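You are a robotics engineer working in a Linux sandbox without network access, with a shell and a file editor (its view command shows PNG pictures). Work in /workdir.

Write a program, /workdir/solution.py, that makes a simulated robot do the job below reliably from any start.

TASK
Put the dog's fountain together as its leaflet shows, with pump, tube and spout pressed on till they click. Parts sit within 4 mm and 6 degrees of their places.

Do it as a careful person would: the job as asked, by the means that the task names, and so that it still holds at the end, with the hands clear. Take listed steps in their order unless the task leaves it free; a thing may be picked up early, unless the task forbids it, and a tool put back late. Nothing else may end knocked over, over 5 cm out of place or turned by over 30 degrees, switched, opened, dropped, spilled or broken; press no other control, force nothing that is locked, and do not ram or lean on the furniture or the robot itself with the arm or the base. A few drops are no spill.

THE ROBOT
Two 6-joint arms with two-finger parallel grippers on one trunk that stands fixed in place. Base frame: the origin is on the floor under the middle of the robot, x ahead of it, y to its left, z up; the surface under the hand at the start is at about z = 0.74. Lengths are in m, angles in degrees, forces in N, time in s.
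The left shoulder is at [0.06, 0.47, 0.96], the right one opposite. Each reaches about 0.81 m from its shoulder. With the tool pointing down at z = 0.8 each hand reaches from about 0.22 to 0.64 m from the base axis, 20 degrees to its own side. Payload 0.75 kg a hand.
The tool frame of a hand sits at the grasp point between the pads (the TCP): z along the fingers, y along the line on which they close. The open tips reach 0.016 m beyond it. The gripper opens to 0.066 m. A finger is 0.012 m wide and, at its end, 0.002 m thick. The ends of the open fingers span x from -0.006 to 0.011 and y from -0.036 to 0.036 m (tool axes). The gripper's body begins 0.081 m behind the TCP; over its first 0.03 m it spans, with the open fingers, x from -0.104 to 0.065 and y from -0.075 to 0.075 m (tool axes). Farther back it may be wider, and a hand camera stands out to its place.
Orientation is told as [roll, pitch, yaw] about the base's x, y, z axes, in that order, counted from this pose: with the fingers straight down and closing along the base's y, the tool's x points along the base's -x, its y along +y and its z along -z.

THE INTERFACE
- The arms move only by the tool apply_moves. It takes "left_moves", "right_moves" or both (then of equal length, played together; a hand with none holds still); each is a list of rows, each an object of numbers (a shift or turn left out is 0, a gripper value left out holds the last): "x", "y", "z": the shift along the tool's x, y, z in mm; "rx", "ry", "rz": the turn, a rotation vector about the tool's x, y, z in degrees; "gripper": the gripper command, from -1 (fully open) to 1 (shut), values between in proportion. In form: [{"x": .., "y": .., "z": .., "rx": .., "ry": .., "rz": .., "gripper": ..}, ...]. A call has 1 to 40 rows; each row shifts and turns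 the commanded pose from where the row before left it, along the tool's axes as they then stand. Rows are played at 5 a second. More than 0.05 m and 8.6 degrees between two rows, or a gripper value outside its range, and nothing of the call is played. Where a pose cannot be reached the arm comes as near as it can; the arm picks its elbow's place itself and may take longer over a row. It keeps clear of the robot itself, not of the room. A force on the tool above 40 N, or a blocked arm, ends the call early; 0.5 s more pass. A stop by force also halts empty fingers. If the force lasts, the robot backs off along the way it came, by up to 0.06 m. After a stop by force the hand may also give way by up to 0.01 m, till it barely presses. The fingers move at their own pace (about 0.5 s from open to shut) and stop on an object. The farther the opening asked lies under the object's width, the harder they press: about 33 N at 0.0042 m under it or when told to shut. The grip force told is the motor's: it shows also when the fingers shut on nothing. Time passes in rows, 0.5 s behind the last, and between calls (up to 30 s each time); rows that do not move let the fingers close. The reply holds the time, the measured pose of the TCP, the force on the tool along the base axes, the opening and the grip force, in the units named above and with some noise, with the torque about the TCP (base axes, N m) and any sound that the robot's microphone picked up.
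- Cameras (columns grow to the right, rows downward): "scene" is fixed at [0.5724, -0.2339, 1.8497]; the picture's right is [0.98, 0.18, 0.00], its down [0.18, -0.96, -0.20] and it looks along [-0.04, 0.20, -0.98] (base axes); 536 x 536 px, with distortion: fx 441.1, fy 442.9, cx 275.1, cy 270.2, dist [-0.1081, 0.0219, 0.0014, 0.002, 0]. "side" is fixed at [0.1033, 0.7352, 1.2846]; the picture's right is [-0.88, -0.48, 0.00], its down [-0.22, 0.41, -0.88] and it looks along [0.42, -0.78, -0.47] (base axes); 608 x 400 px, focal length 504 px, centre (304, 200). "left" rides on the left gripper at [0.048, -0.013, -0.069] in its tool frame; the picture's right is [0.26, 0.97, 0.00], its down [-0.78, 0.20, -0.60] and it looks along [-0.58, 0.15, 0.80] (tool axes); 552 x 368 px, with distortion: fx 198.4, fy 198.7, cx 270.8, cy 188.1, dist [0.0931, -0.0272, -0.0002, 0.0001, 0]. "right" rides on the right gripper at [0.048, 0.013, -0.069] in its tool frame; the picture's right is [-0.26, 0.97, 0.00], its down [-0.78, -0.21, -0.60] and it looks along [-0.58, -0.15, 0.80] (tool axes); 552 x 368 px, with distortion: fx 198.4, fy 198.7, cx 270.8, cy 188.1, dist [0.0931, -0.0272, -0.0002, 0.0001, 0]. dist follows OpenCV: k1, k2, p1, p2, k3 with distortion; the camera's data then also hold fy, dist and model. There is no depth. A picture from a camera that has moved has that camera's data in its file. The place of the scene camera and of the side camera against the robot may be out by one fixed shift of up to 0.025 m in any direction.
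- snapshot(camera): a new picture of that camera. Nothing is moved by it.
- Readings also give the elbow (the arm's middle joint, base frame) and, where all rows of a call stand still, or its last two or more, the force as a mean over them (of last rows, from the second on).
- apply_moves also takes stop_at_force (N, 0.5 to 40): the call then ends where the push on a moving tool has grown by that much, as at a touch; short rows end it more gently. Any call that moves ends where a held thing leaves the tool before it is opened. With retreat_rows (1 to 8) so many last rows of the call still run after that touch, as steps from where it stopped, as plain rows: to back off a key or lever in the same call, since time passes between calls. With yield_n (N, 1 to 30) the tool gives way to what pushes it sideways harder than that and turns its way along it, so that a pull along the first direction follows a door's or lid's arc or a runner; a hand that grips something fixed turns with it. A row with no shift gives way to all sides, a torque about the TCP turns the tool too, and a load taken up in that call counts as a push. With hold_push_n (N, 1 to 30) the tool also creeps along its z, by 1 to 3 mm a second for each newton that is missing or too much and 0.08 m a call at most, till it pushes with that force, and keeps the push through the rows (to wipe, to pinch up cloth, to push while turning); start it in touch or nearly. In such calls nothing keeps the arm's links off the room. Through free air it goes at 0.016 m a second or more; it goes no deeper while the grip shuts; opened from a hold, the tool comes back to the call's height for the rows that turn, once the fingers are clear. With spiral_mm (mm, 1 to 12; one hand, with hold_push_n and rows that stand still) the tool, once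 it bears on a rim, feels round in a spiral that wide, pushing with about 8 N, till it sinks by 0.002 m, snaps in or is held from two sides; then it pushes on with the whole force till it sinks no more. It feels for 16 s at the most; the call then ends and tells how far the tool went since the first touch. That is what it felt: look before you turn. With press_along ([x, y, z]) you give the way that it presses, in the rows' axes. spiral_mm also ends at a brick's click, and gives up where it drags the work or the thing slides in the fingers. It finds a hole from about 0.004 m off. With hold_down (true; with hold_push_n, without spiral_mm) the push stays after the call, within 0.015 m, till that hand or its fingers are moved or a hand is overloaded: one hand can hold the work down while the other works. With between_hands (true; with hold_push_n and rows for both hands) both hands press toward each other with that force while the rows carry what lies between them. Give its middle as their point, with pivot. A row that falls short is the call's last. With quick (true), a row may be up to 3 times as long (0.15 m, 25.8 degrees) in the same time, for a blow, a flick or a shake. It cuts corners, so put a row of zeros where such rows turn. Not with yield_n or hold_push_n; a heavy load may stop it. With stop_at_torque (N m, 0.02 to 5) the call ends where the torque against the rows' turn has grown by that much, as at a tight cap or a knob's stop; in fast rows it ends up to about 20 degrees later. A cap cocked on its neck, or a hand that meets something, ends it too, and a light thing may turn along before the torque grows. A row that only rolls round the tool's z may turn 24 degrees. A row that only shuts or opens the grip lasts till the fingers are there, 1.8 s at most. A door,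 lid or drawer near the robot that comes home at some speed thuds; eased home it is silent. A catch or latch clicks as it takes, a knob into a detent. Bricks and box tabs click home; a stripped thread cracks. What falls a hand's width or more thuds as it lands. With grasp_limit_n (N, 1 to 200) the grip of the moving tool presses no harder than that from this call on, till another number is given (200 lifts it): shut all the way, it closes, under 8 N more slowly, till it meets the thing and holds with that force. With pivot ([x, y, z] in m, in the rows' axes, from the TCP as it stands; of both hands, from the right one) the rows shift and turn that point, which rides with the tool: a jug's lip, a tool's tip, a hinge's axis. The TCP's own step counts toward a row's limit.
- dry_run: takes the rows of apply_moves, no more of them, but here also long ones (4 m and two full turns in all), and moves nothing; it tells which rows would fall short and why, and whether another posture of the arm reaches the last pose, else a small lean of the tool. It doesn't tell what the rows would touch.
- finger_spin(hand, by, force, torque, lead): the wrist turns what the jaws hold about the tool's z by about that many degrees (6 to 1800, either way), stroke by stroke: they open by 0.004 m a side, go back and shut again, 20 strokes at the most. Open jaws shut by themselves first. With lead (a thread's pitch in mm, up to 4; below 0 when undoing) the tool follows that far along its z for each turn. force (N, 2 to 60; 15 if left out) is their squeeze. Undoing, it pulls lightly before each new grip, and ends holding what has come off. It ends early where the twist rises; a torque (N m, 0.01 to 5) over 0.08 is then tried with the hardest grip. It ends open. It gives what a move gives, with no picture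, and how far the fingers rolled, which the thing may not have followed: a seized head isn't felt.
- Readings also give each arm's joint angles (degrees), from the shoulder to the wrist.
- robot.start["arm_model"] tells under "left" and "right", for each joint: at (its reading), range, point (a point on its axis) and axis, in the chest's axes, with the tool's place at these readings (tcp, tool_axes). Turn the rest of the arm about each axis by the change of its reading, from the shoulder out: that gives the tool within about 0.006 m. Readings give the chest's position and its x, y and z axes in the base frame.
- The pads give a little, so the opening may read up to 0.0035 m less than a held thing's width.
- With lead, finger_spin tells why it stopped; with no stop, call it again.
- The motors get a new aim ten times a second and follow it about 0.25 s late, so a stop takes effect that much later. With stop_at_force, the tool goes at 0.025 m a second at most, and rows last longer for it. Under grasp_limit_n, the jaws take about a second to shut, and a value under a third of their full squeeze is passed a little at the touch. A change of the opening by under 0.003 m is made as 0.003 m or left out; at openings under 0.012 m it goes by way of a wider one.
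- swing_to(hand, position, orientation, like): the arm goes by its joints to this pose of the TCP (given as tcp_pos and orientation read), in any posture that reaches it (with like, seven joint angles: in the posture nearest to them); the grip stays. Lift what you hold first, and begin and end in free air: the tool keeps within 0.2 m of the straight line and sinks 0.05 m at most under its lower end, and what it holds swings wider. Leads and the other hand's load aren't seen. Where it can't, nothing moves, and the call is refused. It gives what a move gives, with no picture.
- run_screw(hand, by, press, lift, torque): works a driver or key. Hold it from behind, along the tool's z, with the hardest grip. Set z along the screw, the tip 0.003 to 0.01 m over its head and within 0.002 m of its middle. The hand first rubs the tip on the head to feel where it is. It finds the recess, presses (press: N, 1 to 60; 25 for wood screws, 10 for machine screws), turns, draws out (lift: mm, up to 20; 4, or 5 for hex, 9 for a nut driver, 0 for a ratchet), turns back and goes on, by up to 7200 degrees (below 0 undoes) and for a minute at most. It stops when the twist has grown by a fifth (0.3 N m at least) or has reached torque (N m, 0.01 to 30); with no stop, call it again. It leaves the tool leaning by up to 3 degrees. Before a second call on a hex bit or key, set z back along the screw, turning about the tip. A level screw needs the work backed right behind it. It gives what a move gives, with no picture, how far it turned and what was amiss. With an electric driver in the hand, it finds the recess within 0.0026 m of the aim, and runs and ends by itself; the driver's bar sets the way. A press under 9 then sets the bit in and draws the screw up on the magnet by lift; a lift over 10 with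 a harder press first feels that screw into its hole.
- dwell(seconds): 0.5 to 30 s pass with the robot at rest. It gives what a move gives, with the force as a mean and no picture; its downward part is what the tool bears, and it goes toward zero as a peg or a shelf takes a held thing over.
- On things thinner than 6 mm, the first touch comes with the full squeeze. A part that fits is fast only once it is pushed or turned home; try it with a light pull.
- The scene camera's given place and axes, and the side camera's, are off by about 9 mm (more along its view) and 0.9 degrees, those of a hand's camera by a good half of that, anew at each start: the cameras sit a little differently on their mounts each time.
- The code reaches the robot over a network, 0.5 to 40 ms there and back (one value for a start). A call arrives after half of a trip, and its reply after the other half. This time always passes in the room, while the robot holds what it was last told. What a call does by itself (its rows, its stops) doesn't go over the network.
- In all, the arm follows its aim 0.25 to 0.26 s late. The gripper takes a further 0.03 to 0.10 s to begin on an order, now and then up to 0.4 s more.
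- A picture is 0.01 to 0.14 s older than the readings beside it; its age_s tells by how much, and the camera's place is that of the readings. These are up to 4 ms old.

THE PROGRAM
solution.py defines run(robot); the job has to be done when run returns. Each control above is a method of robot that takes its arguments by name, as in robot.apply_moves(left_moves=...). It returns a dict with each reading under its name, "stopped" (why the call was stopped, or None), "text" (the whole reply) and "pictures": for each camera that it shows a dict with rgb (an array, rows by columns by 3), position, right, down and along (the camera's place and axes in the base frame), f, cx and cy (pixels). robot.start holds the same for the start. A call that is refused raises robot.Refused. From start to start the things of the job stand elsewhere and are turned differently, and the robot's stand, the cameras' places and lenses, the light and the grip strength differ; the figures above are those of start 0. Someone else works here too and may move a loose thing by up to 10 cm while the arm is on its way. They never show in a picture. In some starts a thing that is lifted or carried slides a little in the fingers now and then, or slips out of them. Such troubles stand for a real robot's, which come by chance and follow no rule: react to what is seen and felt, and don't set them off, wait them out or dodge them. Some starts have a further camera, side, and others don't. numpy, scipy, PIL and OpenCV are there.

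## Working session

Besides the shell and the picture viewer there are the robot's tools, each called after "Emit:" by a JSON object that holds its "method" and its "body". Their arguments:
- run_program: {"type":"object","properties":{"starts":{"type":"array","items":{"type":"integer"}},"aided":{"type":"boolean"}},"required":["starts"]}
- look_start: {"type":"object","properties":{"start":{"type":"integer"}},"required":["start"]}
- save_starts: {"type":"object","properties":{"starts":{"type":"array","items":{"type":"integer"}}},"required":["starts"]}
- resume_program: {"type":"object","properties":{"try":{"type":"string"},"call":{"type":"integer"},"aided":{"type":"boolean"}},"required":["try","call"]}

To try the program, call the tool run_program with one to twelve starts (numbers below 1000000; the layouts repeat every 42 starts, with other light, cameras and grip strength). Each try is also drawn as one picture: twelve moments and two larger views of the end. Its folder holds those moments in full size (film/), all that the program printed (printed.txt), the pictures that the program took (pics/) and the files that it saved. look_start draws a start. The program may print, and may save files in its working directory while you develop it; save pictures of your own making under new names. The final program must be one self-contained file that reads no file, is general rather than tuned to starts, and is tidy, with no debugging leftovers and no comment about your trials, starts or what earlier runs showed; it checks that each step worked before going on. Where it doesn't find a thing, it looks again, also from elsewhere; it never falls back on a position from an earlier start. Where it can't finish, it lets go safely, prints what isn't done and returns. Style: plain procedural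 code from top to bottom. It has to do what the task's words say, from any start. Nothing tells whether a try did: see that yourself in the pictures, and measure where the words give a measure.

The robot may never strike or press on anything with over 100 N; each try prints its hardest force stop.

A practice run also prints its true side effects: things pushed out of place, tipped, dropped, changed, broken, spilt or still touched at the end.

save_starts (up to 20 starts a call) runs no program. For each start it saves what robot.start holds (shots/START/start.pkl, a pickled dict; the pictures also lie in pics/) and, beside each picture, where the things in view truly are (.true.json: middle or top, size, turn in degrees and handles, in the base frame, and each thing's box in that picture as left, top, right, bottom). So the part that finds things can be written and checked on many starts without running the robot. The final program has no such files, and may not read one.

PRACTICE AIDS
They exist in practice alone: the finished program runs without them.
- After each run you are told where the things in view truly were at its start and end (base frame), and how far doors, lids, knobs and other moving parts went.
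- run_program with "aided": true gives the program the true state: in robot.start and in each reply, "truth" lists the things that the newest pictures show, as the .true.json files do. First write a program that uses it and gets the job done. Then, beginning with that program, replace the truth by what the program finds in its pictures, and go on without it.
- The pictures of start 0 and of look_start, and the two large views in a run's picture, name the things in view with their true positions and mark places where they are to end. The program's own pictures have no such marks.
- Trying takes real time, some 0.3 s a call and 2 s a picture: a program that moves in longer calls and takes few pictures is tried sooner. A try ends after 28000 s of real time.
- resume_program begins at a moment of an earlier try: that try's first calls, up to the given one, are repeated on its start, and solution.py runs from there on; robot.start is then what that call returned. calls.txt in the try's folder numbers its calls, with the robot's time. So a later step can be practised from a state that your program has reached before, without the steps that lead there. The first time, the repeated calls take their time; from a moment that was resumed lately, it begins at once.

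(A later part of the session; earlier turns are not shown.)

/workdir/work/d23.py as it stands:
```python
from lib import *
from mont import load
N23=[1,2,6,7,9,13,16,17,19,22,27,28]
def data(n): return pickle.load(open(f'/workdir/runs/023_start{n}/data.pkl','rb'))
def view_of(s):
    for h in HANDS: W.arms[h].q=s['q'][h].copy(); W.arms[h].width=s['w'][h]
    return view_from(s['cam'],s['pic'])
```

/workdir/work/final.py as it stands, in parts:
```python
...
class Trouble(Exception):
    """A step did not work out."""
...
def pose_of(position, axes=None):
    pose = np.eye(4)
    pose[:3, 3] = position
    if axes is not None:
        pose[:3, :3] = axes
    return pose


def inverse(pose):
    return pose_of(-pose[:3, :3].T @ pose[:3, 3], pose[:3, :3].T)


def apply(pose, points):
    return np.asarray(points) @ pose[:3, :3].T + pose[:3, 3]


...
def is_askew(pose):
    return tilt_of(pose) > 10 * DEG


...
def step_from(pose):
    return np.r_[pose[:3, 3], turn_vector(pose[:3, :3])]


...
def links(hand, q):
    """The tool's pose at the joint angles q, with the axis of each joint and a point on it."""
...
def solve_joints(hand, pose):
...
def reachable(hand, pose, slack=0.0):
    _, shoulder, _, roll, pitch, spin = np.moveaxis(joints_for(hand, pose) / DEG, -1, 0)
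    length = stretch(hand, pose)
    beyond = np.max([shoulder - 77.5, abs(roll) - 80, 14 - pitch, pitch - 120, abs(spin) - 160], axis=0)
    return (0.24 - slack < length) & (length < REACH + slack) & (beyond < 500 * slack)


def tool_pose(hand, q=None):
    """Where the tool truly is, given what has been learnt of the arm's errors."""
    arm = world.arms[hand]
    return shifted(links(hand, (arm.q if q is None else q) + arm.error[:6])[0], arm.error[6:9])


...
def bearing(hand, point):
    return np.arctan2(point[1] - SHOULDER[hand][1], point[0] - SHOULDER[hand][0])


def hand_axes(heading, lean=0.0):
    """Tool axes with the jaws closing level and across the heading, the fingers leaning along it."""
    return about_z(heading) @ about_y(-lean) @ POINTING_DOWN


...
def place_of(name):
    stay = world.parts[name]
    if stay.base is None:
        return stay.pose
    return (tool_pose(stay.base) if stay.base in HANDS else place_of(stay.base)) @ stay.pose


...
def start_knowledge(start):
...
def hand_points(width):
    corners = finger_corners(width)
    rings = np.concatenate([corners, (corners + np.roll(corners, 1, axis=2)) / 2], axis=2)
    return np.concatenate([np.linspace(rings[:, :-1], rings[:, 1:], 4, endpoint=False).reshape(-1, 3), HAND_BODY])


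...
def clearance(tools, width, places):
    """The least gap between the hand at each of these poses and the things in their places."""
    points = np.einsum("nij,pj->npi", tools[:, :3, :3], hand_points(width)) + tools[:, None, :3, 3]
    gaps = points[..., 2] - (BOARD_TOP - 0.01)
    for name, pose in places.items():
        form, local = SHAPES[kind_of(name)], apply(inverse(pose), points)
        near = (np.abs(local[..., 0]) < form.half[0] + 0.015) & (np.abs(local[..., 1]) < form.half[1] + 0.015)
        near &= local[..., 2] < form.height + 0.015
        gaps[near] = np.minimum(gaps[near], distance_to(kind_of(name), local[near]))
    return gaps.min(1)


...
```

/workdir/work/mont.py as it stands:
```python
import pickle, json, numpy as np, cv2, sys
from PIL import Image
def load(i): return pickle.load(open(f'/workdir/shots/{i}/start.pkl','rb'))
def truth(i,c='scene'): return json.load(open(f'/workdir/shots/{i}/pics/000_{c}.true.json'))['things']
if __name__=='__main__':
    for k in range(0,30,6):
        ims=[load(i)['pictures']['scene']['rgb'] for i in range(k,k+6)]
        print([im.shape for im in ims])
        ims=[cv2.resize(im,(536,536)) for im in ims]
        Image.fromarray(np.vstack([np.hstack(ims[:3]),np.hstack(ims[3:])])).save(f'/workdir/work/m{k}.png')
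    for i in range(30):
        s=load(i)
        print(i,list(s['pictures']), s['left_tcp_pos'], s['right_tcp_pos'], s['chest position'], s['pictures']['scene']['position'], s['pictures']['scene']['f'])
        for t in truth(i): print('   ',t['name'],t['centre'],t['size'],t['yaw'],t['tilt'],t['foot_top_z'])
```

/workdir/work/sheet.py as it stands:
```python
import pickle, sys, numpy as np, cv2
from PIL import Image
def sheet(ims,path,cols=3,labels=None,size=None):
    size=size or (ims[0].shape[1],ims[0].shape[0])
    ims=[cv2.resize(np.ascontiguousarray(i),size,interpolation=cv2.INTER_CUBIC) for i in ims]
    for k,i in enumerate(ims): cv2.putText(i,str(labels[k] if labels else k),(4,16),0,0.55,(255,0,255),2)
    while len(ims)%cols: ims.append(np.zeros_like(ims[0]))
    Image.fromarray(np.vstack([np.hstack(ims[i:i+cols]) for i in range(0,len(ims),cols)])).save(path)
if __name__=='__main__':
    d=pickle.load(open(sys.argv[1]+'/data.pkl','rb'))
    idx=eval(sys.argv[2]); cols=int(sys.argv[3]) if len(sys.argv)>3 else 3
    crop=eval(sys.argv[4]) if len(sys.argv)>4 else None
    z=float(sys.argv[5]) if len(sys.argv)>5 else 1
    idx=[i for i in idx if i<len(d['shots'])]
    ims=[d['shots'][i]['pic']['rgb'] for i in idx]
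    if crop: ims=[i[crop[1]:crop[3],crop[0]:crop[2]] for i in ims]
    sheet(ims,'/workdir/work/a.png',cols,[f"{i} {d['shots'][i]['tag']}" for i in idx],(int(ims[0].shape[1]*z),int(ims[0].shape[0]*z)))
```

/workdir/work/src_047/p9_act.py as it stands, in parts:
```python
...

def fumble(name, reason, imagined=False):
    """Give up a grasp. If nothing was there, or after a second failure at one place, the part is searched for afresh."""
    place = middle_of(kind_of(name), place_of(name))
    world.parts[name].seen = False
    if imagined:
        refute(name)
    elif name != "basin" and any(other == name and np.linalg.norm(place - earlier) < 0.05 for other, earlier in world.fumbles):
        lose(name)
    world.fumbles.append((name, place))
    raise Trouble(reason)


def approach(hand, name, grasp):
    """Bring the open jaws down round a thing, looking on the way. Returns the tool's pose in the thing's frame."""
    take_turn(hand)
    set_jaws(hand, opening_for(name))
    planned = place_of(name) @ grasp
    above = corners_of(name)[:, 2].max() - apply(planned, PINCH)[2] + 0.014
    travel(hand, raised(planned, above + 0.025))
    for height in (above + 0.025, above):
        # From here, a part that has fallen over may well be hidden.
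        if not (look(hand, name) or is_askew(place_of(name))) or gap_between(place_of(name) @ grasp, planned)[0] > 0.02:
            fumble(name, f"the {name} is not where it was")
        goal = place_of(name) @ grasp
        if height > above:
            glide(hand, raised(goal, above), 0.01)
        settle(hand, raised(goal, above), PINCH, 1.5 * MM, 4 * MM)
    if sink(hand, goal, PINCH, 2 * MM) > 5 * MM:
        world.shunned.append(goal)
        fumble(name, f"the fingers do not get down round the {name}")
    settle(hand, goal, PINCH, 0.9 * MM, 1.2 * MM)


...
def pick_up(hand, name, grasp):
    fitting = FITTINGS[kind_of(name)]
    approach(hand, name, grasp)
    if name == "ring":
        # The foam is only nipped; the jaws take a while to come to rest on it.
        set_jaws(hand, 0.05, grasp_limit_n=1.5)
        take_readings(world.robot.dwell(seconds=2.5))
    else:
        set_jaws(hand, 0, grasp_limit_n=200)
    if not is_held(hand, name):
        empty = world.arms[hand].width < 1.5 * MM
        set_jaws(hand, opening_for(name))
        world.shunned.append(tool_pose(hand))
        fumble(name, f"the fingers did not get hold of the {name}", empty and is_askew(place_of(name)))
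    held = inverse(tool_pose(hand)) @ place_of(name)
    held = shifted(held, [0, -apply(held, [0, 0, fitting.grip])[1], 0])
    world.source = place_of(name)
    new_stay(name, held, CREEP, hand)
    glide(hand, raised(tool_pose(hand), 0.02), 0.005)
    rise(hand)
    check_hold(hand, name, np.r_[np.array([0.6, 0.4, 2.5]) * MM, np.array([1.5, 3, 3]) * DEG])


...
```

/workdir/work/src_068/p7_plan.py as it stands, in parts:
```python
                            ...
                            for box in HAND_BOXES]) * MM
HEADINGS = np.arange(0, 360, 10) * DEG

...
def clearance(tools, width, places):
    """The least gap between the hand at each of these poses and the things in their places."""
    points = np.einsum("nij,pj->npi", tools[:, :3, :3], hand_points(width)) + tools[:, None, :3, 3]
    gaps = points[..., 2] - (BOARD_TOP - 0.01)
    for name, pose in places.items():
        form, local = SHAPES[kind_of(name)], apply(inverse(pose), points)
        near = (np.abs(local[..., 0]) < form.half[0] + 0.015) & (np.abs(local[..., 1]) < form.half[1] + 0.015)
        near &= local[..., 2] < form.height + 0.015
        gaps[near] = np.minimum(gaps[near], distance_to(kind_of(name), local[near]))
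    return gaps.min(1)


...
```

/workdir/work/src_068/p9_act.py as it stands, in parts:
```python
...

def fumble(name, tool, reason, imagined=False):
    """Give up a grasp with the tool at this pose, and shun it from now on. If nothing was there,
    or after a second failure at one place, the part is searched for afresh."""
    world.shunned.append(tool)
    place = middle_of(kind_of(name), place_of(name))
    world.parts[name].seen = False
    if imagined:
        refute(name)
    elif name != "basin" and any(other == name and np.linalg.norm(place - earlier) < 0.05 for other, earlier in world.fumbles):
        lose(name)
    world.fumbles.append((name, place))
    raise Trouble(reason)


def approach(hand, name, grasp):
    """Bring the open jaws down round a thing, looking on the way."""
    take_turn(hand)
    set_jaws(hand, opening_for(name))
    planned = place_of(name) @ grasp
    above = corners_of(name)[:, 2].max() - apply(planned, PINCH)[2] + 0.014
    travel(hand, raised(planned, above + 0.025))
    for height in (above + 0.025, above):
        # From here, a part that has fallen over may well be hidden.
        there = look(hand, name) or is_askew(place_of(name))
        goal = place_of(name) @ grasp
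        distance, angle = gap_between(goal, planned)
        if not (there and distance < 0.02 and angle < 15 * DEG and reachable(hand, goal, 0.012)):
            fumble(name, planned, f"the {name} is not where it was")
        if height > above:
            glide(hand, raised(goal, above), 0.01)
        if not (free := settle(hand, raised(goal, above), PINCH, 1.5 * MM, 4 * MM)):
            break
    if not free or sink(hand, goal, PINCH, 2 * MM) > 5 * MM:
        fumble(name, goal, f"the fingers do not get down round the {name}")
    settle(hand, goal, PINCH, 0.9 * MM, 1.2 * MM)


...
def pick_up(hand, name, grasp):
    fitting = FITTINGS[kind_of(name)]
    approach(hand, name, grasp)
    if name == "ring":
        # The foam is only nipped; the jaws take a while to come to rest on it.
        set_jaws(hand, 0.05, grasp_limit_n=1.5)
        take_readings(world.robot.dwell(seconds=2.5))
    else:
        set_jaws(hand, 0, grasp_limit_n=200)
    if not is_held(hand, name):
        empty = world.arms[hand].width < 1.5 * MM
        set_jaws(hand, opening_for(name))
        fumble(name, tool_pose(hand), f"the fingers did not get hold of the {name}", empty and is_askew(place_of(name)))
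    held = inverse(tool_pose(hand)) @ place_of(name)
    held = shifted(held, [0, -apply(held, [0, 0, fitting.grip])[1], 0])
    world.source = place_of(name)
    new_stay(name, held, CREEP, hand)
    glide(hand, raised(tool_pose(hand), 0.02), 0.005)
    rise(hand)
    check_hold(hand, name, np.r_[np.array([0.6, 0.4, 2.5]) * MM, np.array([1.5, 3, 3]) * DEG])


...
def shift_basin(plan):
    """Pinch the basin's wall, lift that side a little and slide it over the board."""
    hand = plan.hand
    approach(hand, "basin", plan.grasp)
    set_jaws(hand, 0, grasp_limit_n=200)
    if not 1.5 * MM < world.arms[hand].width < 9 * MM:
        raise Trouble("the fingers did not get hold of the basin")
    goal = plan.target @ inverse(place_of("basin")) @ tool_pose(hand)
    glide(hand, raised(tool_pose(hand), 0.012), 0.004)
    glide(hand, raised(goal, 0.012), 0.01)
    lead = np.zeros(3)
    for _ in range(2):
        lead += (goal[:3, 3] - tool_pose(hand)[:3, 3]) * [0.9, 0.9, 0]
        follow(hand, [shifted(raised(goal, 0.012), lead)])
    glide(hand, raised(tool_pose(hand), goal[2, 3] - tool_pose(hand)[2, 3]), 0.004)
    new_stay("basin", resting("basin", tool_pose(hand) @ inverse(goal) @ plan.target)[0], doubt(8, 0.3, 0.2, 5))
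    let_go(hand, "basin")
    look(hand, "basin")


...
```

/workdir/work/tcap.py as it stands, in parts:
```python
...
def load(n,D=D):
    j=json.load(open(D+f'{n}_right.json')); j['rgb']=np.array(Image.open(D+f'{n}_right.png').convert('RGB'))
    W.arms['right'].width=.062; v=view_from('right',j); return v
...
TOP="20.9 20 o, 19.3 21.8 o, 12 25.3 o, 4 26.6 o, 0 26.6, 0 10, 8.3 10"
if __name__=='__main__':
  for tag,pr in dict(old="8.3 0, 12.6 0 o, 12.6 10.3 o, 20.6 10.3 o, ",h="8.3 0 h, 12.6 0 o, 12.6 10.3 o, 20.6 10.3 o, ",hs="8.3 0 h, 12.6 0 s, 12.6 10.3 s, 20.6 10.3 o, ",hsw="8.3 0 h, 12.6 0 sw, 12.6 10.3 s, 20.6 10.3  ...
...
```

```bash
cd /workdir/work; for s in 85 89 93 98 105 110 135 172; do echo == $s; grep -E ">>|!!|sweep|set_down" ../runs/072_start$s/log.txt | cut -c1-170; done; echo; cut -c1-200 ../runs/072_start89/log.txt | tail -70
```

```text
== 85
  64 >> DROP 47 [([344.0, -18.0, 763.0], 180)]
  73 sweep cap
  79 >> cap tilt 180 [340.3 -20.6 764.2]  T[344. -18. 763.] t180
 102 set_down right cap [350.8  -1.6 767.2]
 142 >> cap tilt 0 [340.6   1.2 763.4]  T[344.   3. 763.] t0
 171 >> DROP 70 [([384.0, -17.0, 763.0], 0)]
 177 >> cap tilt 0 [380.8 -18.9 763.3]  T[384. -17. 763.] t0
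== 89
  63 >> DROP 77 [([379.0, -12.0, 763.0], 0)]
  69 >> cap tilt 0 [384.  -18.2 763.3]  T[379. -12. 763.] t0
  93 >> SHORT rm can: row 4 (row 4: the arm would meet the robot's body; short by 0.017 m and 0.0 degrees)
  94 >> Trouble: the left arm fell short of its goal.
  97 >> DROP 85 [([295.0, 16.0, 763.0], 180)]
 113 sweep cap
 123 >> cap tilt 178 [301.   10.5 763.5]  T[295.  16. 763.] t180
 140 >> Trouble: the fingers do not get down round the cap.
 149 >> cap tilt 179 [301.2  10.9 761.4]  T[295.  16. 763.] t180
 159     >> SHORT arm can: row 1 (row 1: the arm would meet the robot's body; short by 0.008 m and 1.0 degrees)
 160 >> Trouble: the right arm fell short of its goal.
 166 >> cap tilt 179 [301.   10.7 761.4]  T[295.  16. 763.] t180
 175     >> SHORT arm can: row 1 (row 1: the arm would meet the robot's body; short by 0.007 m and 1.0 degrees)
 176 >> Trouble: the right arm fell short of its goal.
 182 >> cap tilt 179 [301.1  10.7 761.4]  T[295.  16. 763.] t180
 192     >> SHORT arm can: row 1 (row 1: the arm would meet the robot's body; short by 0.008 m and 0.0 degrees)
 193 >> Trouble: the right arm fell short of its goal.
 199 >> cap tilt 179 [301.1  10.7 761.4]  T[295.  16. 763.] t180
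 208     >> SHORT arm can: row 1 (row 1: the arm would meet the robot's body; short by 0.003 m and 0.0 degrees)
 209 >> Trouble: the right arm fell short of its goal.
 215 >> cap tilt 179 [301.2  10.7 761.4]  T[295.  16. 763.] t180
 224     >> SHORT arm can: row 1 (row 1: the arm would meet the robot's body; short by 0.007 m and 2.0 degrees)
 225 >> Trouble: the right arm fell short of its goal.
== 93
  65 >> DROP 99 [([419.0, -440.0, 771.0], 94)]
  68 sweep cap
  74 >> cap tilt 88 [ 423.9 -439.6  770.8]  T[ 419. -440.  771.] t94
  94 set_down right cap [ 506. -456.  750.]
 114 >> cap tilt 0 [ 505.  -455.9  763.3]  T[ 501. -456.  763.] t0
 137 >> DROP 70 [([431.0, -455.0, 763.0], 0)]
 143 >> cap tilt 0 [ 434.7 -455.5  763.4]  T[ 431. -455.  763.] t0
== 98
  67 >> DROP 97 [([311.0, -434.0, 763.0], 180)]
  82 sweep cap
  91 >> cap tilt 179 [ 312.3 -434.4  763.8]  T[ 311. -434.  763.] t180
 114 set_down right cap [ 325.2 -494.4  767.2]
 134 >> cap tilt 54 [ 322.9 -487.5  768.1]  T[ 323. -486.  768.] t53
 155 set_down right cap [ 330. -488.  750.]
 174 >> cap tilt 0 [ 329.2 -487.8  763.3]  T[ 329. -486.  763.] t0
 196 >> DROP 49 [([278.0, -329.0, 768.0], 53)]
 211 sweep cap
 217 >> cap tilt 53 [ 276.3 -329.5  768.6]  T[ 278. -329.  768.] t53
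 236 set_down right cap [ 346. -280.  750.]
 256 >> cap tilt 0 [ 344.9 -280.4  763.4]  T[ 346. -280.  763.] t0
== 105
  61 >> DROP 80 [([442.0, -299.0, 763.0], 180)]
  70 sweep cap
  76 >> cap tilt 180 [ 446.5 -296.3  763.9]  T[ 442. -299.  763.] t180
  97 set_down right cap [ 398.8 -289.6  767.2]
 139 sweep cap
 145 >> cap tilt 180 [ 376.1 -314.   763.6]  T[ 372. -316.  763.] t180
 166 set_down right cap [ 378.  -372.9  767.2]
 189 >> cap tilt 54 [ 378.4 -365.6  769.1]  T[ 372. -369.  768.] t53
 208 set_down right cap [ 410. -296.  750.]
 227 >> cap tilt 0 [ 407.9 -297.7  763.4]  T[ 402. -301.  763.] t0
 232 >> Trouble: the cap is not where it was.
== 110
  57 >> DROP 96 [([416.0, -316.0, 763.0], 180)]
  72 sweep cap
  81 >> cap tilt 179 [ 418.4 -312.2  763.9]  T[ 416. -316.  763.] t180
 101 set_down right cap [ 384.4 -371.2  767.2]
 124 >> cap tilt 55 [ 374.5 -367.6  769.8]  T[ 371. -372.  768.] t53
 143 set_down right cap [ 394. -296.  750.]
 163 >> cap tilt 0 [ 391.8 -297.2  763.4]  T[ 389. -302.  763.] t0
 189 >> DROP 84 [([408.0, -282.0, 763.0], 180)]
 204 sweep cap
 213 >> cap tilt 179 [ 410.  -278.   763.5]  T[ 408. -282.  763.] t180
 231 set_down right cap [ 394.  -340.9  767.2]
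 280 sweep cap
 286 >> cap tilt 179 [ 347.7 -297.   761.6]  T[ 345. -300.  763.] t180
 304 set_down right cap [ 368.4 -355.2  767.2]
 328 >> cap tilt 55 [ 364.3 -352.   769.2]  T[ 361. -357.  768.] t53
 349 set_down right cap [ 426. -408.  750.]
 368 >> cap tilt 0 [ 422.2 -409.4  763.4]  T[ 418. -415.  763.] t0
== 135
  60 >> DROP 75 [([367.0, -423.0, 763.0], 0)]
  66 >> cap tilt 0 [ 371.8 -424.5  763.4]  T[ 367. -423.  763.] t0
  87 >> DROP 95 [([406.0, -445.0, 768.0], 53)]
  90 sweep cap
  96 >> cap tilt 54 [ 410.4 -446.2  768.3]  T[ 406. -445.  768.] t53
 115 set_down right cap [ 490. -456.  750.]
 134 >> cap tilt 0 [ 490.1 -456.3  763.4]  T[ 485. -455.  763.] t0
== 172
  66 >> DROP 54 [([328.0, -249.0, 763.0], 0)]
  72 >> cap tilt 0 [ 331.3 -258.6  763.4]  T[ 328. -249.  763.] t0
  95 >> DROP 77 [([344.0, -301.0, 771.0], 78)]
  98 sweep cap
 107 >> cap tilt 82 [ 345.6 -310.8  770.6]  T[ 344. -301.  771.] t78
 130 set_down right cap [ 378. -232.  750.]
 150 >> cap tilt 0 [ 377.9 -231.7  763.4]  T[ 375. -221.  763.] t0

  58 pick_up w=40.1
  61 ** heard: thud
  63 >> DROP 77 [([379.0, -12.0, 763.0], 0)]
  66 find cap scene 0.89 [384.1 -17.8 750. ] t0 T[379. -12. 763.] t0
  69 look #16 r ok  pl ba tr cap:0.74/37/0[ 0.1  0.2 -0.5] T[379. -12. 763.] t0
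  69 >> cap tilt 0 [384.  -18.2 763.3]  T[379. -12. 763.] t0
  69 pick_up left cap lean 35 at [384.  -18.2 750. ]
  75   look #17 l ok  ba cap:0.85/45/2[ 0.2 -0.  -0.3] pl tu T[379. -12. 763.] t0
  79   look #18 l ok  cap:0.81/48/0[ 0.1  0.1 -0.3] pl tu T[379. -12. 763.] t0
  91   look #19 l ok  cap:0.71/41/1[-0.4  0.6  0.5] ba pl ri tu | in[ 0.1 -0.3 19.7] t1.2 T[380. -12. 871.] t0
  91 pick_up w=40.4
  93 >> SHORT rm can: row 4 (row 4: the arm would meet the robot's body; short by 0.017 m and 0.0 degrees)
  94 >> Trouble: the left arm fell short of its goal.
  97 >> DROP 85 [([295.0, 16.0, 763.0], 180)]
 100 find cap scene 0.74 [300.6  12.8 750. ] t0 T[295.  16. 763.] t180
 103 look #21 l MISSING  ba tr se pl cap:0.45/23/1[-1.5  0.7 -0.8] ri tu T[295.  16. 763.] t180
 106 look #22 l MISSING  ba tr pl cap:0.53/27/4[-2.6 -1.  -0.8] se fi T[295.  16. 763.] t180
 106 find cap scene 0.72 [664.1  -3.  739.1] t0
 110 look #23 r MISSING  pl ba tr
 113 look #24 r MISSING  ba tr se
 113 find cap scene NONE
 113 sweep cap
 116   find cap right NONE
 120   find cap left 0.71 [301.    9.6 776.8] t178 T[295.  16. 763.] t180
 123 look #27 l ok  ba tr cap:0.73/76/1[-0.4 -0.   1.7] se ri fi tu pu T[295.  16. 763.] t180
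 123 >> cap tilt 178 [301.   10.5 763.5]  T[295.  16. 763.] t180
 123 pick_up left cap lean -125 at [300.9  10.  776.8]
 128   look #28 l ok  cap:0.75/60/8[-0.3  0.8 -0.3] ba tr se fi pu T[295.  16. 763.] t180
 132   look #29 l ok  cap:0.72/67/7[ 0.8  1.2 -0.4] ba tr se pu T[295.  16. 763.] t180
 134   settle True [-1.  -0.4  3. ] yaw -0.2 ang 0.4
 140   sink [ 0.3 -3.4 10.1] F[-0.3  4.1  5.3]
 140 >> Trouble: the fingers do not get down round the cap.
 140 regroup [51.0, 66.0]
 149 look #31 l ok  ba tr cap:0.67/70/1[ 0.5 -0.1  0.9] ri tu pu T[295.  16. 763.] t180
 149 >> cap tilt 179 [301.2  10.9 761.4]  T[295.  16. 763.] t180
 149 pick_up right cap lean -125 at [301.3  10.9 774.7]
 155   look #32 r ok  cap:0.70/65/2[ 0.3 -0.3 -0.3] tr pl ri tu T[295.  16. 763.] t180
 158   look #33 r ok  cap:0.74/71/3[ 0.8 -0.4 -0.1] pl ri tu T[295.  16. 763.] t180
 159     >> SHORT arm can: row 1 (row 1: the arm would meet the robot's body; short by 0.008 m and 1.0 degrees)
 160 >> Trouble: the right arm fell short of its goal.
 160 regroup [66.0, 51.0]
 166 >> cap tilt 179 [301.   10.7 761.4]  T[295.  16. 763.] t180
 166 pick_up right cap lean -125 at [301.2  10.6 774.8]
 171   look #35 r ok  cap:0.74/70/1[ 0.4 -0.2 -0.4] tr pl ri tu T[295.  16. 763.] t180
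 174   look #36 r ok  cap:0.74/71/2[ 0.9 -0.4 -0.3] pl ri tu T[295.  16. 763.] t180
 175     >> SHORT arm can: row 1 (row 1: the arm would meet the robot's body; short by 0.007 m and 1.0 degrees)
 176 >> Trouble: the right arm fell short of its goal.
 176 regroup [66.0, 51.0]
 182 >> cap tilt 179 [301.1  10.7 761.4]  T[295.  16. 763.] t180
 182 pick_up right cap lean -125 at [301.3  10.5 774.8]
 187   look #38 r ok  cap:0.73/71/0[ 0.2 -0.1 -0.4] tr pl ri tu T[295.  16. 763.] t180
 190   look #39 r ok  cap:0.72/68/2[ 1.  -0.6 -0.1] pl ri tu T[295.  16. 763.] t180
 192     >> SHORT arm can: row 1 (row 1: the arm would meet the robot's body; short by 0.008 m and 0.0 degrees)
 193 >> Trouble: the right arm fell short of its goal.
 193 regroup [66.0, 51.0]
 199 >> cap tilt 179 [301.1  10.7 761.4]  T[295.  16. 763.] t180
 199 pick_up right cap lean -125 at [301.4  10.5 774.8]
 204   look #41 r ok  cap:0.72/67/0[ 0.3 -0.  -0.3] pl ri tu T[295.  16. 763.] t180
 207   look #42 r ok  cap:0.72/68/2[ 0.9 -0.6 -0.1] pl ri tu T[295.  16. 763.] t180
 208     >> SHORT arm can: row 1 (row 1: the arm would meet the robot's body; short by 0.003 m and 0.0 degrees)
 209 >> Trouble: the right arm fell short of its goal.
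 209 regroup [66.0, 51.0]
 215 >> cap tilt 179 [301.2  10.7 761.4]  T[295.  16. 763.] t180
 215 pick_up right cap lean -125 at [301.4  10.5 774.8]
 220   look #44 r ok  cap:0.74/69/0[ 0.3 -0.1 -0.3] tr pl ri tu T[295.  16. 763.] t180
 223   look #45 r ok  cap:0.75/72/2[ 0.9 -0.5 -0.1] pl ri tu T[295.  16. 763.] t180
 224     >> SHORT arm can: row 1 (row 1: the arm would meet the robot's body; short by 0.007 m and 2.0 degrees)
 225 >> Trouble: the right arm fell short of its goal.
 225 regroup [66.0, 51.0]
 228 end t=534 real=986 cpu=222
```

```bash
cd /workdir/work; cat > hook_body.py <<'E'
# practice only: which poses meet the robot's body?
def b2():
    for h in HANDS: G['park'](h)
    rng=np.random.default_rng(1); res=[]
    for h in HANDS:
        sg=np.sign(SHOULDER[h][1])
        G['travel'](h,pose_of([.42,sg*.22,.93],hand_axes(-sg*30*DEG)))
        arm=W.arms[h]; now=links(h,arm.command)[0]; n=0
        while n<260:
            p=np.array([rng.uniform(.17,.38),sg*rng.uniform(-.12,.62),rng.uniform(.76,.92)])
            P=pose_of(p,hand_axes(bearing(h,p)+rng.uniform(-150,150)*DEG,rng.uniform(-25,60)*DEG))
            if not reachable(h,P): continue
            wr=P[:3,3]-HAND_LENGTH*P[:3,2]
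            if min(wr[0],apply(P,HAND_BODY)[:,0].min()+.05)>.27: continue
            q0=arm.q; q1=solve_joints(h,P); poses=[now]+[links(h,q0+s*(q1-q0))[0] for s in np.linspace(0,1,5)[1:]]
            rows=[dict(zip(("x","y","z","rx","ry","rz"),(step_from(inverse(a)@b)/np.repeat([MM,DEG],3)).tolist())) for a,b in zip(poses,poses[1:])]
            try: t=W.robot.r.dry_run(**{h+'_moves':rows})['text']
            except W.robot.Refused as e: t='REFUSED '+str(e)
            res.append((h,P,t)); n+=1
        G['park'](h)
    pickle.dump(res,open('body.pkl','wb'))
G['build']=b2
E
cp hook_body.py hook.py
```

```text
(no output)
```

Emit:
{"method": "run_program", "body": {"starts": [89], "aided": true}}

```text
start 89: the program ran to its end; ended at 24 s after 528 calls; force stops 0; side effects: none; picture: runs/073_start89/film.png
truly, at the start (base frame, m): fountain basin middle [0.533, 0.062, 0.787], turned 10.0 degrees; foam ring middle [0.365, -0.211, 0.761], turned 69.0 degrees; filter tray middle [0.549, 0.272, 0.762], turned -155.0 degrees; carbon filter middle [0.348, 0.305, 0.757], turned -112.0 degrees; carbon filter middle [0.34, 0.163, 0.757], turned -122.0 degrees; drinking plate middle [0.547, -0.248, 0.762], turned 177.0 degrees; water pump middle [0.329, 0.401, 0.77], turned -76.0 degrees; riser tube middle [0.331, -0.092, 0.788], turned -89.0 degrees; spout cap middle [0.521, -0.105, 0.763], turned 155.0 degrees; beige work board middle [0.43, -0.005, 0.749], turned -89.0 degrees
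truly, at the end (base frame, m): fountain basin middle [0.533, 0.062, 0.787], turned 10.0 degrees; foam ring middle [0.365, -0.211, 0.761], turned 69.0 degrees; filter tray middle [0.549, 0.272, 0.762], turned -155.0 degrees; carbon filter middle [0.348, 0.305, 0.757], turned -112.0 degrees; carbon filter middle [0.34, 0.163, 0.757], turned -122.0 degrees; drinking plate middle [0.547, -0.248, 0.762], turned 177.0 degrees; water pump middle [0.329, 0.401, 0.77], turned -76.0 degrees; riser tube middle [0.331, -0.092, 0.788], turned -89.0 degrees; spout cap middle [0.521, -0.105, 0.763], turned 155.0 degrees; folded blue shorts middle [0.412, 0.745, 0.764], turned -89.0 degrees; folded grey shorts middle [0.404, 0.742, 0.748], turned -91.0 degrees
```

```bash
cd /workdir/work; cat > tbody.py <<'E'
from lib import *
import re, collections
R=pickle.load(open('../runs/073_start89/body.pkl','rb'))
if __name__=='__main__':
    C=collections.Counter(re.sub(r'[-\d.]+','#',t)[:230] for h,P,t in R)
    for k,v in C.most_common(12): print(v,repr(k))
    print([t for h,P,t in R if 'body' in t][:3])
E
python3 tbody.py
```

```text
433 'every row is in reach'
31 "right hand would fall short: row # (row #: the arm would meet the robot's body; short by # m and # degrees; no clear posture reaches the last pose from here)"
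27 "left hand would fall short: row # (row #: the arm would meet the robot's body; short by # m and # degrees; no clear posture reaches the last pose from here)"
20 "left hand would fall short: row # (row #: the arm would meet the robot's body; short by # m and # degrees; no clear posture reaches the last pose from here; it does with the tool turned by [#, #, #] degrees about the base axes)"
8 "right hand would fall short: row # (row #: the arm would meet the robot's body; short by # m and # degrees; no clear posture reaches the last pose from here; it does with the tool turned by [#, #, #] degrees about the base axes)"
1 "left hand would fall short: row #, # (row #: the arm would meet the robot's body; short by # m and # degrees; no clear posture reaches the last pose from here)"
["left hand would fall short: row 4 (row 4: the arm would meet the robot's body; short by 0.024 m and 3.0 degrees; no clear posture reaches the last pose from here; it does with the tool turned by [-2.0, 15.0, 0.0] degrees about the base axes)", "left hand would fall short: row 4 (row 4: the arm would meet the robot's body; short by 0.009 m and 1.0 degrees; no clear posture reaches the last pose from here)", "left hand would fall short: row 4 (row 4: the arm would meet the robot's body; short by 0.02 m and 10.0 degrees; no clear posture reaches the last pose from here)"]
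```

```bash
cd /workdir/work; cat > tbody2.py <<'E'
from tbody import *
import matplotlib; matplotlib.use('Agg'); import matplotlib.pyplot as plt
P=np.array([r[1] for r in R]); bad=np.array(['body' in r[2] for r in R]); sg=np.array([1 if r[0]=='left' else -1 for r in R])
fig,ax=plt.subplots(2,2,figsize=(15,12))
wr=P[:,:3,3]-HAND_LENGTH*P[:,:3,2]
ax[0,0].scatter(wr[:,0],wr[:,2],c=np.where(bad,'r','g'),s=14); ax[0,0].set_title('wrist x z')
ax[0,1].scatter(wr[:,0],wr[:,1]*sg,c=np.where(bad,'r','g'),s=14); ax[0,1].set_title('wrist x y')
pts=np.einsum('nij,pj->npi',P[:,:3,:3],hand_points(.05))+P[:,None,:3,3]
g=pts[~bad].reshape(-1,3); g=g[g[:,0]<.22]; ax[1,0].plot(g[:,0],g[:,2],'g,'); ax[1,0].set_title('free hand points x z')
gy=(pts*np.c_[sg*0+1,sg,sg*0+1][:,None])[~bad].reshape(-1,3); gy=gy[(gy[:,0]<.22)&(gy[:,2]<.96)]; ax[1,1].plot(gy[:,0],gy[:,1],'g,'); ax[1,1].set_title('free hand points x y (z<.96)')
for a in ax.ravel(): a.grid()
plt.tight_layout(); plt.savefig('a.png',dpi=80)
E
python3 tbody2.py
```

```text
Traceback (most recent call last):
  File "/workdir/work/tbody2.py", line 2, in <module>
    import matplotlib; matplotlib.use('Agg'); import matplotlib.pyplot as plt
    ^^^^^^^^^^^^^^^^^
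ModuleNotFoundError: No module named 'matplotlib'
```

View /workdir/work/a.png

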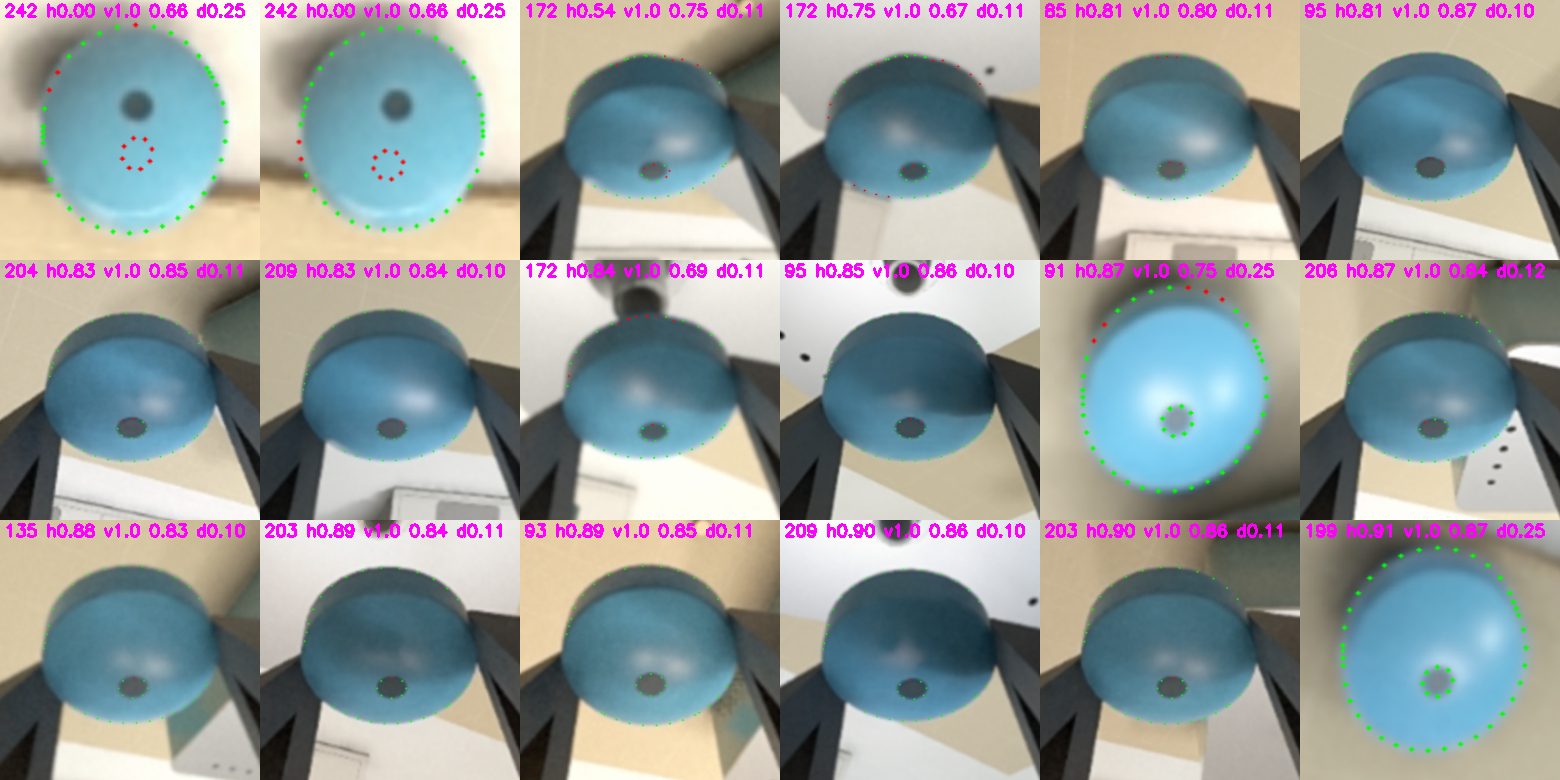

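```bash
cd /workdir/work; cat > tbody2.py <<'E'
from tbody import *
P=np.array([r[1] for r in R]); bad=np.array(['body' in r[2] for r in R])
pts=np.einsum('nij,pj->npi',P[:,:3,:3],hand_points(.05))+P[:,None,:3,3]
def sd(p,X,Z):
    o=np.stack([p[...,0]-X,p[...,2]-Z],-1); return np.linalg.norm(np.maximum(o,0),axis=-1)+np.minimum(o.max(-1),0)
wr=P[:,:3,3]-HAND_LENGTH*P[:,:3,2]
res=[]
for X in np.arange(.06,.22,.005):
  for Z in np.arange(.8,.98,.005):
    g=sd(pts,X,Z).min(1)
    for m in (0,.01,.02,.03): res.append((np.sum((g<m)!=bad),np.sum((g>=m)&bad),round(X,3),round(Z,3),m))
res.sort(); print(res[:12]); print(sorted([r for r in res if r[1]==0])[:6])
_,_,X,Z,m=res[0]; g=sd(pts,X,Z).min(1)
print('bad',np.sort(g[bad])[::-1][:15]*1000,'\nfree',np.sort(g[~bad])[:25]*1000)
for i in np.argsort(-g*bad)[:8]: print(R[i][0],P[i,:3,3]*1000,wr[i]*1000,g[i]*1000,R[i][2][40:130])
# simple rule on points along the tool's axis
res=[]
A=P[:,None,:3,3]-np.array([.09,.14,.2])[None,:,None]*P[:,None,:3,2]
for X in np.arange(.06,.22,.005):
  for Z in np.arange(.8,.98,.005):
    g=sd(A,X,Z).min(1)
    for m in np.arange(.03,.12,.01): res.append((np.sum((g<m)!=bad),np.sum((g>=m)&bad),round(X,3),round(Z,3),m))
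res.sort(); print(res[:3]); print(sorted([r for r in res if r[1]==0])[:3])
E
python3 tbody2.py | sed 's/np.int64//g;s/np.float64//g'
```

```text
[((8), (5), (0.18), (0.835), 0), ((10), (0), (0.18), (0.84), 0), ((10), (8), (0.18), (0.83), 0), ((11), (1), (0.17), (0.83), 0.01), ((11), (5), (0.16), (0.82), 0.02), ((11), (6), (0.175), (0.82), 0.01), ((11), (7), (0.185), (0.825), 0), ((11), (8), (0.17), (0.825), 0.01), ((12), (0), (0.165), (0.82), 0.02), ((12), (2), (0.17), (0.815), 0.02), ((12), (2), (0.175), (0.825), 0.01), ((12), (6), (0.165), (0.815), 0.02)]
[((10), (0), (0.18), (0.84), 0), ((12), (0), (0.165), (0.82), 0.02), ((13), (0), (0.17), (0.835), 0.01), ((14), (0), (0.16), (0.81), 0.03), ((17), (0), (0.18), (0.845), 0), ((18), (0), (0.165), (0.825), 0.02)]
bad [ 1.7  1.4  0.6  0.3  0.  -0.3 -0.4 -1.3 -2.2 -2.5 -3.4 -3.7 -4.5 -4.5 -4.9] 
free [-10.8  -6.1  -4.4   0.    0.8   1.    1.4   1.6   1.7   2.    2.    2.3   2.7   2.9   3.2   3.2   3.8   3.9   3.9   4.3   4.4   4.5   5.1   5.2   5.5]
left [172.1 230.1 854.3] [ 134.1  182.5 1044.5] 1.6522139242995948 : the arm would meet the robot's body; short by 0.005 m and 2.0 degrees; no clear posture 
left [206.5  29.  832.6] [ 185.2   14.6 1030.6] 1.3695395569814917 : the arm would meet the robot's body; short by 0.004 m and 1.0 degrees; no clear posture 
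left [180.2 321.4 851.6] [ 215.5  247.4 1033.7] 0.6220398267954286 : the arm would meet the robot's body; short by 0.012 m and 2.0 degrees; no clear posture 
right [209.8  35.2 832.7] [ 99.2 101.2 985.3] 0.3188376387791292 4: the arm would meet the robot's body; short by 0.008 m and 2.0 degrees; no clear posture
right [ 213.5 -150.8  815.4] [ 155.  -127.4 1004.9] 0.03198117212507845 4: the arm would meet the robot's body; short by 0.008 m and 5.0 degrees; no clear posture
right [267.5  87.1 809.4] [268.9 -51.5 953.1] 10.631617772207619 
right [286.2 -41.  838.5] [ 289.2  -33.6 1038. ] 64.06675228849679 
right [317.8  74.4 804.8] [263.   82.2 996.6] 23.50396293562984 
[((30), (11), (0.18), (0.865), (0.060000000000000005)), ((31), (8), (0.16), (0.84), (0.09000000000000001)), ((32), (10), (0.165), (0.85), (0.08000000000000002))]
[((53), (0), (0.19), (0.88), (0.060000000000000005)), ((54), (0), (0.18), (0.875), (0.07)), ((55), (0), (0.17), (0.87), (0.08000000000000002))]
```

```bash
cd /workdir/work; python3 - <<'E'
def sub(f,a,b):
    s=open('src/'+f).read(); assert s.count(a)==1,(f,a,s.count(a)); open('src/'+f,'w').write(s.replace(a,b))
sub('p7_plan.py','''HEADINGS = np.arange''','''TRUNK_FRONT, TRUNK_TOP = 0.19, 0.85                  # of the beam that carries the arms, with a margin
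HEADINGS = np.arange''')
sub('p7_plan.py','''"""The least gap between the hand at each of these poses and the things in their places."""''','''"""The least gap from the hand at each of these poses to the table, the trunk and the things in their places."""''')
sub('p7_plan.py','''    gaps = points[..., 2] - (BOARD_TOP - 0.01)
''','''    gaps = np.minimum(points[..., 2] - (BOARD_TOP - 0.01), np.maximum(points[..., 0] - TRUNK_FRONT, points[..., 2] - TRUNK_TOP))
''')
sub('p9_act.py','''def fumble(name, tool, reason, imagined=False):
    """Give up a grasp with the tool at this pose, and shun it from now on. If nothing was there,
    or after a second failure at one place, the part is searched for afresh."""
    world.shunned.append(tool)
''','''def fumble(name, reason, imagined=False):
    """Give up a grasp. If nothing was there, or after a second failure at one place, the part is searched for afresh."""
''')
sub('p9_act.py','''    """Bring the open jaws down round a thing, looking on the way."""''','''    """Bring the open jaws down round a thing, looking on the way. The grasp stays shunned unless it comes to hold."""''')
sub('p9_act.py','''    planned = place_of(name) @ grasp
''','''    planned = place_of(name) @ grasp
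    world.shunned.append(planned)
''')
sub('p9_act.py','fumble(name, planned, f"the','fumble(name, f"the')
sub('p9_act.py','fumble(name, goal, f"the','fumble(name, f"the')
sub('p9_act.py','''fumble(name, tool_pose(hand), f"the fingers did not get hold of the {name}", empty and is_askew(place_of(name)))
''','''fumble(name, f"the fingers did not get hold of the {name}", empty and is_askew(place_of(name)))
    world.shunned.pop()
''')
sub('p9_act.py','''        raise Trouble("the fingers did not get hold of the basin")
''','''        raise Trouble("the fingers did not get hold of the basin")
    world.shunned.pop()
''')
E
grep -n "fumble\|shunned" src/*.py
cat > tbody3.py <<'E'
from lib import *
# how near to the trunk did the hands come in past logged runs?
st=pickle.load(open('/workdir/shots/0/start.pkl','rb')); start_knowledge(st)
pts0=hand_points(.05)
for f in sorted(glob.glob('../runs/072*/plays.pkl')+glob.glob('../runs/060*/plays.pkl')+glob.glob('../runs/055*/plays.pkl')):
    best=[]
    for r in pickle.load(open(f,'rb')):
        g=min(np.maximum((p:=apply(links(r['h'],c)[0],pts0))[:,0]-.18,p[:,2]-.84).min() for c in r['cs']); best.append((round(g*1000),r['n'],r['h'][0],r['up']))
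    print(f.split('/')[2],sorted(best)[:2], [b for b in best if 133<b[1]<141] if '072_start89' in f else '')
E
python3 tbody3.py
```

```text
src/p4_estimate.py:178:    world.refuted, world.shunned, world.losses, world.fumbles = [], [], [], []
src/p7_plan.py:74:    for pose in world.shunned:
src/p9_act.py:8:def fumble(name, reason, imagined=False):
src/p9_act.py:14:    elif name != "basin" and any(other == name and np.linalg.norm(place - earlier) < 0.05 for other, earlier in world.fumbles):
src/p9_act.py:16:    world.fumbles.append((name, place))
src/p9_act.py:21:    """Bring the open jaws down round a thing, looking on the way. The grasp stays shunned unless it comes to hold."""
src/p9_act.py:25:    world.shunned.append(planned)
src/p9_act.py:34:            fumble(name, f"the {name} is not where it was")
src/p9_act.py:40:        fumble(name, f"the fingers do not get down round the {name}")
src/p9_act.py:63:        fumble(name, f"the fingers did not get hold of the {name}", empty and is_askew(place_of(name)))
src/p9_act.py:64:    world.shunned.pop()
src/p9_act.py:123:    world.shunned.pop()
src/p9_act.py:319:        world.shunned.append(world.source @ inverse(world.parts[name].pose))
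055_start101 [(11, 129, 'r', 'settle'), (13, 134, 'r', 'glide')] 
055_start105 [(62, 463, 'r', 'settle'), (62, 465, 'r', 'glide')] 
055_start110 [(17, 250, 'r', 'shift_basin'), (19, 252, 'r', 'glide')] 
055_start135 [(71, 123, 'r', 'glide'), (72, 120, 'r', 'glide')] 
055_start172 [(45, 527, 'r', 'glide'), (48, 539, 'r', 'glide')] 
055_start85 [(51, 277, 'l', 'glide'), (53, 275, 'l', 'shift_basin')] 
055_start87 [(4, 304, 'l', 'glide'), (10, 303, 'l', 'shift_basin')] 
055_start89 [(30, 60, 'l', 'glide'), (35, 58, 'l', 'shift_basin')] 
055_start91 [(48, 92, 'r', 'sink'), (48, 93, 'r', 'sink')] 
055_start93 [(83, 660, 'r', 'glide'), (84, 657, 'r', 'glide')] 
055_start95 [(26, 126, 'l', 'glide'), (27, 131, 'l', 'sink')] 
055_start98 [(21, 465, 'r', 'glide'), (21, 475, 'r', 'settle')] 
060_start198 [(34, 120, 'l', 'sink'), (34, 121, 'l', 'settle')] 
060_start199 [(11, 464, 'r', 'settle'), (12, 462, 'r', 'settle')] 
060_start200 [(57, 532, 'r', 'glide'), (57, 538, 'r', 'settle')] 
060_start201 [(73, 475, 'r', 'glide'), (73, 486, 'r', 'settle')] 
060_start202 [(58, 208, 'r', 'glide'), (63, 206, 'r', 'shift_basin')] 
060_start203 [(50, 158, 'r', 'glide'), (50, 167, 'r', 'settle')] 
060_start204 [(39, 153, 'r', 'glide'), (39, 157, 'r', 'sink')] 
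060_start205 [(35, 397, 'l', 'glide'), (36, 401, 'l', 'sink')] 
060_start206 [(64, 93, 'r', 'glide'), (65, 90, 'r', 'glide')] 
060_start207 [(32, 532, 'r', 'sink'), (32, 534, 'r', 'settle')] 
060_start208 [(40, 81, 'r', 'glide'), (42, 85, 'r', 'sink')] 
060_start209 [(54, 253, 'l', 'glide'), (56, 199, 'l', 'settle')] 
072_start105 [(18, 157, 'r', 'sink'), (18, 158, 'r', 'sink')] 
072_start110 [(22, 297, 'r', 'sink'), (22, 298, 'r', 'settle')] 
072_start135 [(67, 43, 'r', 'glide'), (68, 40, 'r', 'glide')] 
072_start172 [(49, 45, 'r', 'glide'), (49, 46, 'r', 'settle')] 
072_start85 [(3, 106, 'r', 'glide'), (3, 113, 'r', 'glide')] 
072_start89 [(-22, 92, 'l', 'glide'), (-14, 158, 'r', 'sink')] [(2, 134, 'l', 'sink'), (-5, 135, 'l', 'sink'), (-8, 136, 'l', 'sink'), (-9, 137, 'l', 'sink'), (-8, 138, 'l', 'sink'), (-12, 139, 'l', 'sink'), (13, 140, 'l', 'glide')]
072_start93 [(112, 140, 'r', 'travel'), (115, 34, 'l', 'travel')] 
072_start98 [(0, 53, 'r', 'sink'), (0, 54, 'r', 'sink')] 
```

```bash
cd /workdir/work; cat tplan.py; ls ../shots | sort -n | tr '\n' ' '
```

```text
# offline: runs the real fetch() with the robot's actions replaced by teleports
from d23 import *
import lib
from mont import truth
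G=lib.__dict__
def setup(n):
    s=load(n); start_knowledge(s); k2=0
    T=[true_pose(t) for t in truth(n)]
    v=view_from('scene',s['pictures']['scene']); find_board(v)
    for k,P in T:
        if k and k!='board':
            if k=='filter': k=('first filter','second filter')[k2]; k2+=1
            new_stay(k,P,doubt(1,1,1,1))
    missing=[p for p in PARTS if p not in W.parts]
    for m in missing: new_stay(m,pose_of([.34,{'ring':-.2,'cap':-.28,'tube':-.12,'pump':.1}.get(m,.2),.75]),doubt(1,1,1,1))
    new_stay('peg',place_of('tube'),doubt(1,1,1,1))
    return missing
def lean_of(g): return np.arctan2(-g[2,0],-g[2,2])/DEG
X=SimpleNamespace(txt='')
def cm(P): return (P[:2,3]*100).round().astype(int).tolist()
def shift(p): X.txt+=f" >{p.hand[0]}{cm(p.target)}r{gap_between(p.target,place_of('basin'))[1]/DEG:.0f}"; W.parts['basin'].pose=p.target
def pick(h,n,g): X.got=(h,n,g)
def down(h,n,s): X.txt+=f' REL:{n[:2]}{h[0]}{lean_of(X.got[2]):.0f}{cm(s[0])}t{tilt_of(s[0])/DEG:.0f}'; W.parts[n].pose=s[0]; X.got=None
G.update(shift_basin=shift,pick_up=pick,set_down=down,take_turn=lambda h:0,travel=lambda *a:0,look_at_fountain=lambda h:0)
def do(name):
    for i in range(10):
        X.got=None
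        try: fetch(name)
        except Trouble: break
        if X.got:
            p=plan_fitting(name,place_of(name)); X.txt+=f' {name[:2]}:{p.hand[0]}{lean_of(p.grasp):.0f}/{p.cost:.0f}'
            new_stay(name,inverse(place_of("basin"))@p.target,doubt(1,1,1,1),"basin"); W.done.append(name); return True
    X.txt+=f' {name[:2]}:FAIL'; new_stay(name,FITTINGS[kind_of(name)].seats[0],doubt(1,1,1,1),'basin'); W.done.append(name)
if __name__=='__main__':
  for n in eval(sys.argv[1]):
    t0=time.time(); m=setup(n); X.txt=f'{n}{"?" if m else ""} B{cm(place_of("basin"))}'
    for name in ORDER: do(name)
    print(X.txt,f'{time.time()-t0:.0f}s',flush=True)
0 1 2 3 4 5 6 7 8 9 10 11 12 13 14 15 16 17 18 19 20 21 22 23 24 25 26 27 28 29 84 126 127 128 129 130 131 132 133 134 135 136 137 138 139 140 141 142 143 144 145 168 169 170 171 172 173 174 175 176 177 178 179 180 181 182 183 184 185 186 187 420 841 1262 1683 2104 4205 8406 12607 16808 21009 42010 84011 126012 168013 210014 420015 630016 840017 882018 924019 
```

Emit:
{"method": "save_starts", "body": {"starts": [30,31,32,33,34,35,36,37,38,39,40,41]}}

```text
shots/30: start.pkl, pics/000_scene.true.json, pics/000_right.true.json, pics/000_left.true.json, pics/000_side.true.json
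shots/31: start.pkl, pics/000_scene.true.json, pics/000_right.true.json, pics/000_left.true.json, pics/000_side.true.json
shots/32: start.pkl, pics/000_scene.true.json, pics/000_right.true.json, pics/000_left.true.json, pics/000_side.true.json
shots/33: start.pkl, pics/000_scene.true.json, pics/000_right.true.json, pics/000_left.true.json, pics/000_side.true.json
shots/34: start.pkl, pics/000_scene.true.json, pics/000_right.true.json, pics/000_left.true.json, pics/000_side.true.json
shots/35: start.pkl, pics/000_scene.true.json, pics/000_right.true.json, pics/000_left.true.json, pics/000_side.true.json
shots/36: start.pkl, pics/000_scene.true.json, pics/000_right.true.json, pics/000_left.true.json, pics/000_side.true.json
shots/37: start.pkl, pics/000_scene.true.json, pics/000_right.true.json, pics/000_left.true.json, pics/000_side.true.json
shots/38: start.pkl, pics/000_scene.true.json, pics/000_right.true.json, pics/000_left.true.json, pics/000_side.true.json
shots/39: start.pkl, pics/000_scene.true.json, pics/000_right.true.json, pics/000_left.true.json, pics/000_side.true.json
shots/40: start.pkl, pics/000_scene.true.json, pics/000_right.true.json, pics/000_left.true.json, pics/000_side.true.json
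shots/41: start.pkl, pics/000_scene.true.json, pics/000_right.true.json, pics/000_left.true.json, pics/000_side.true.json
```

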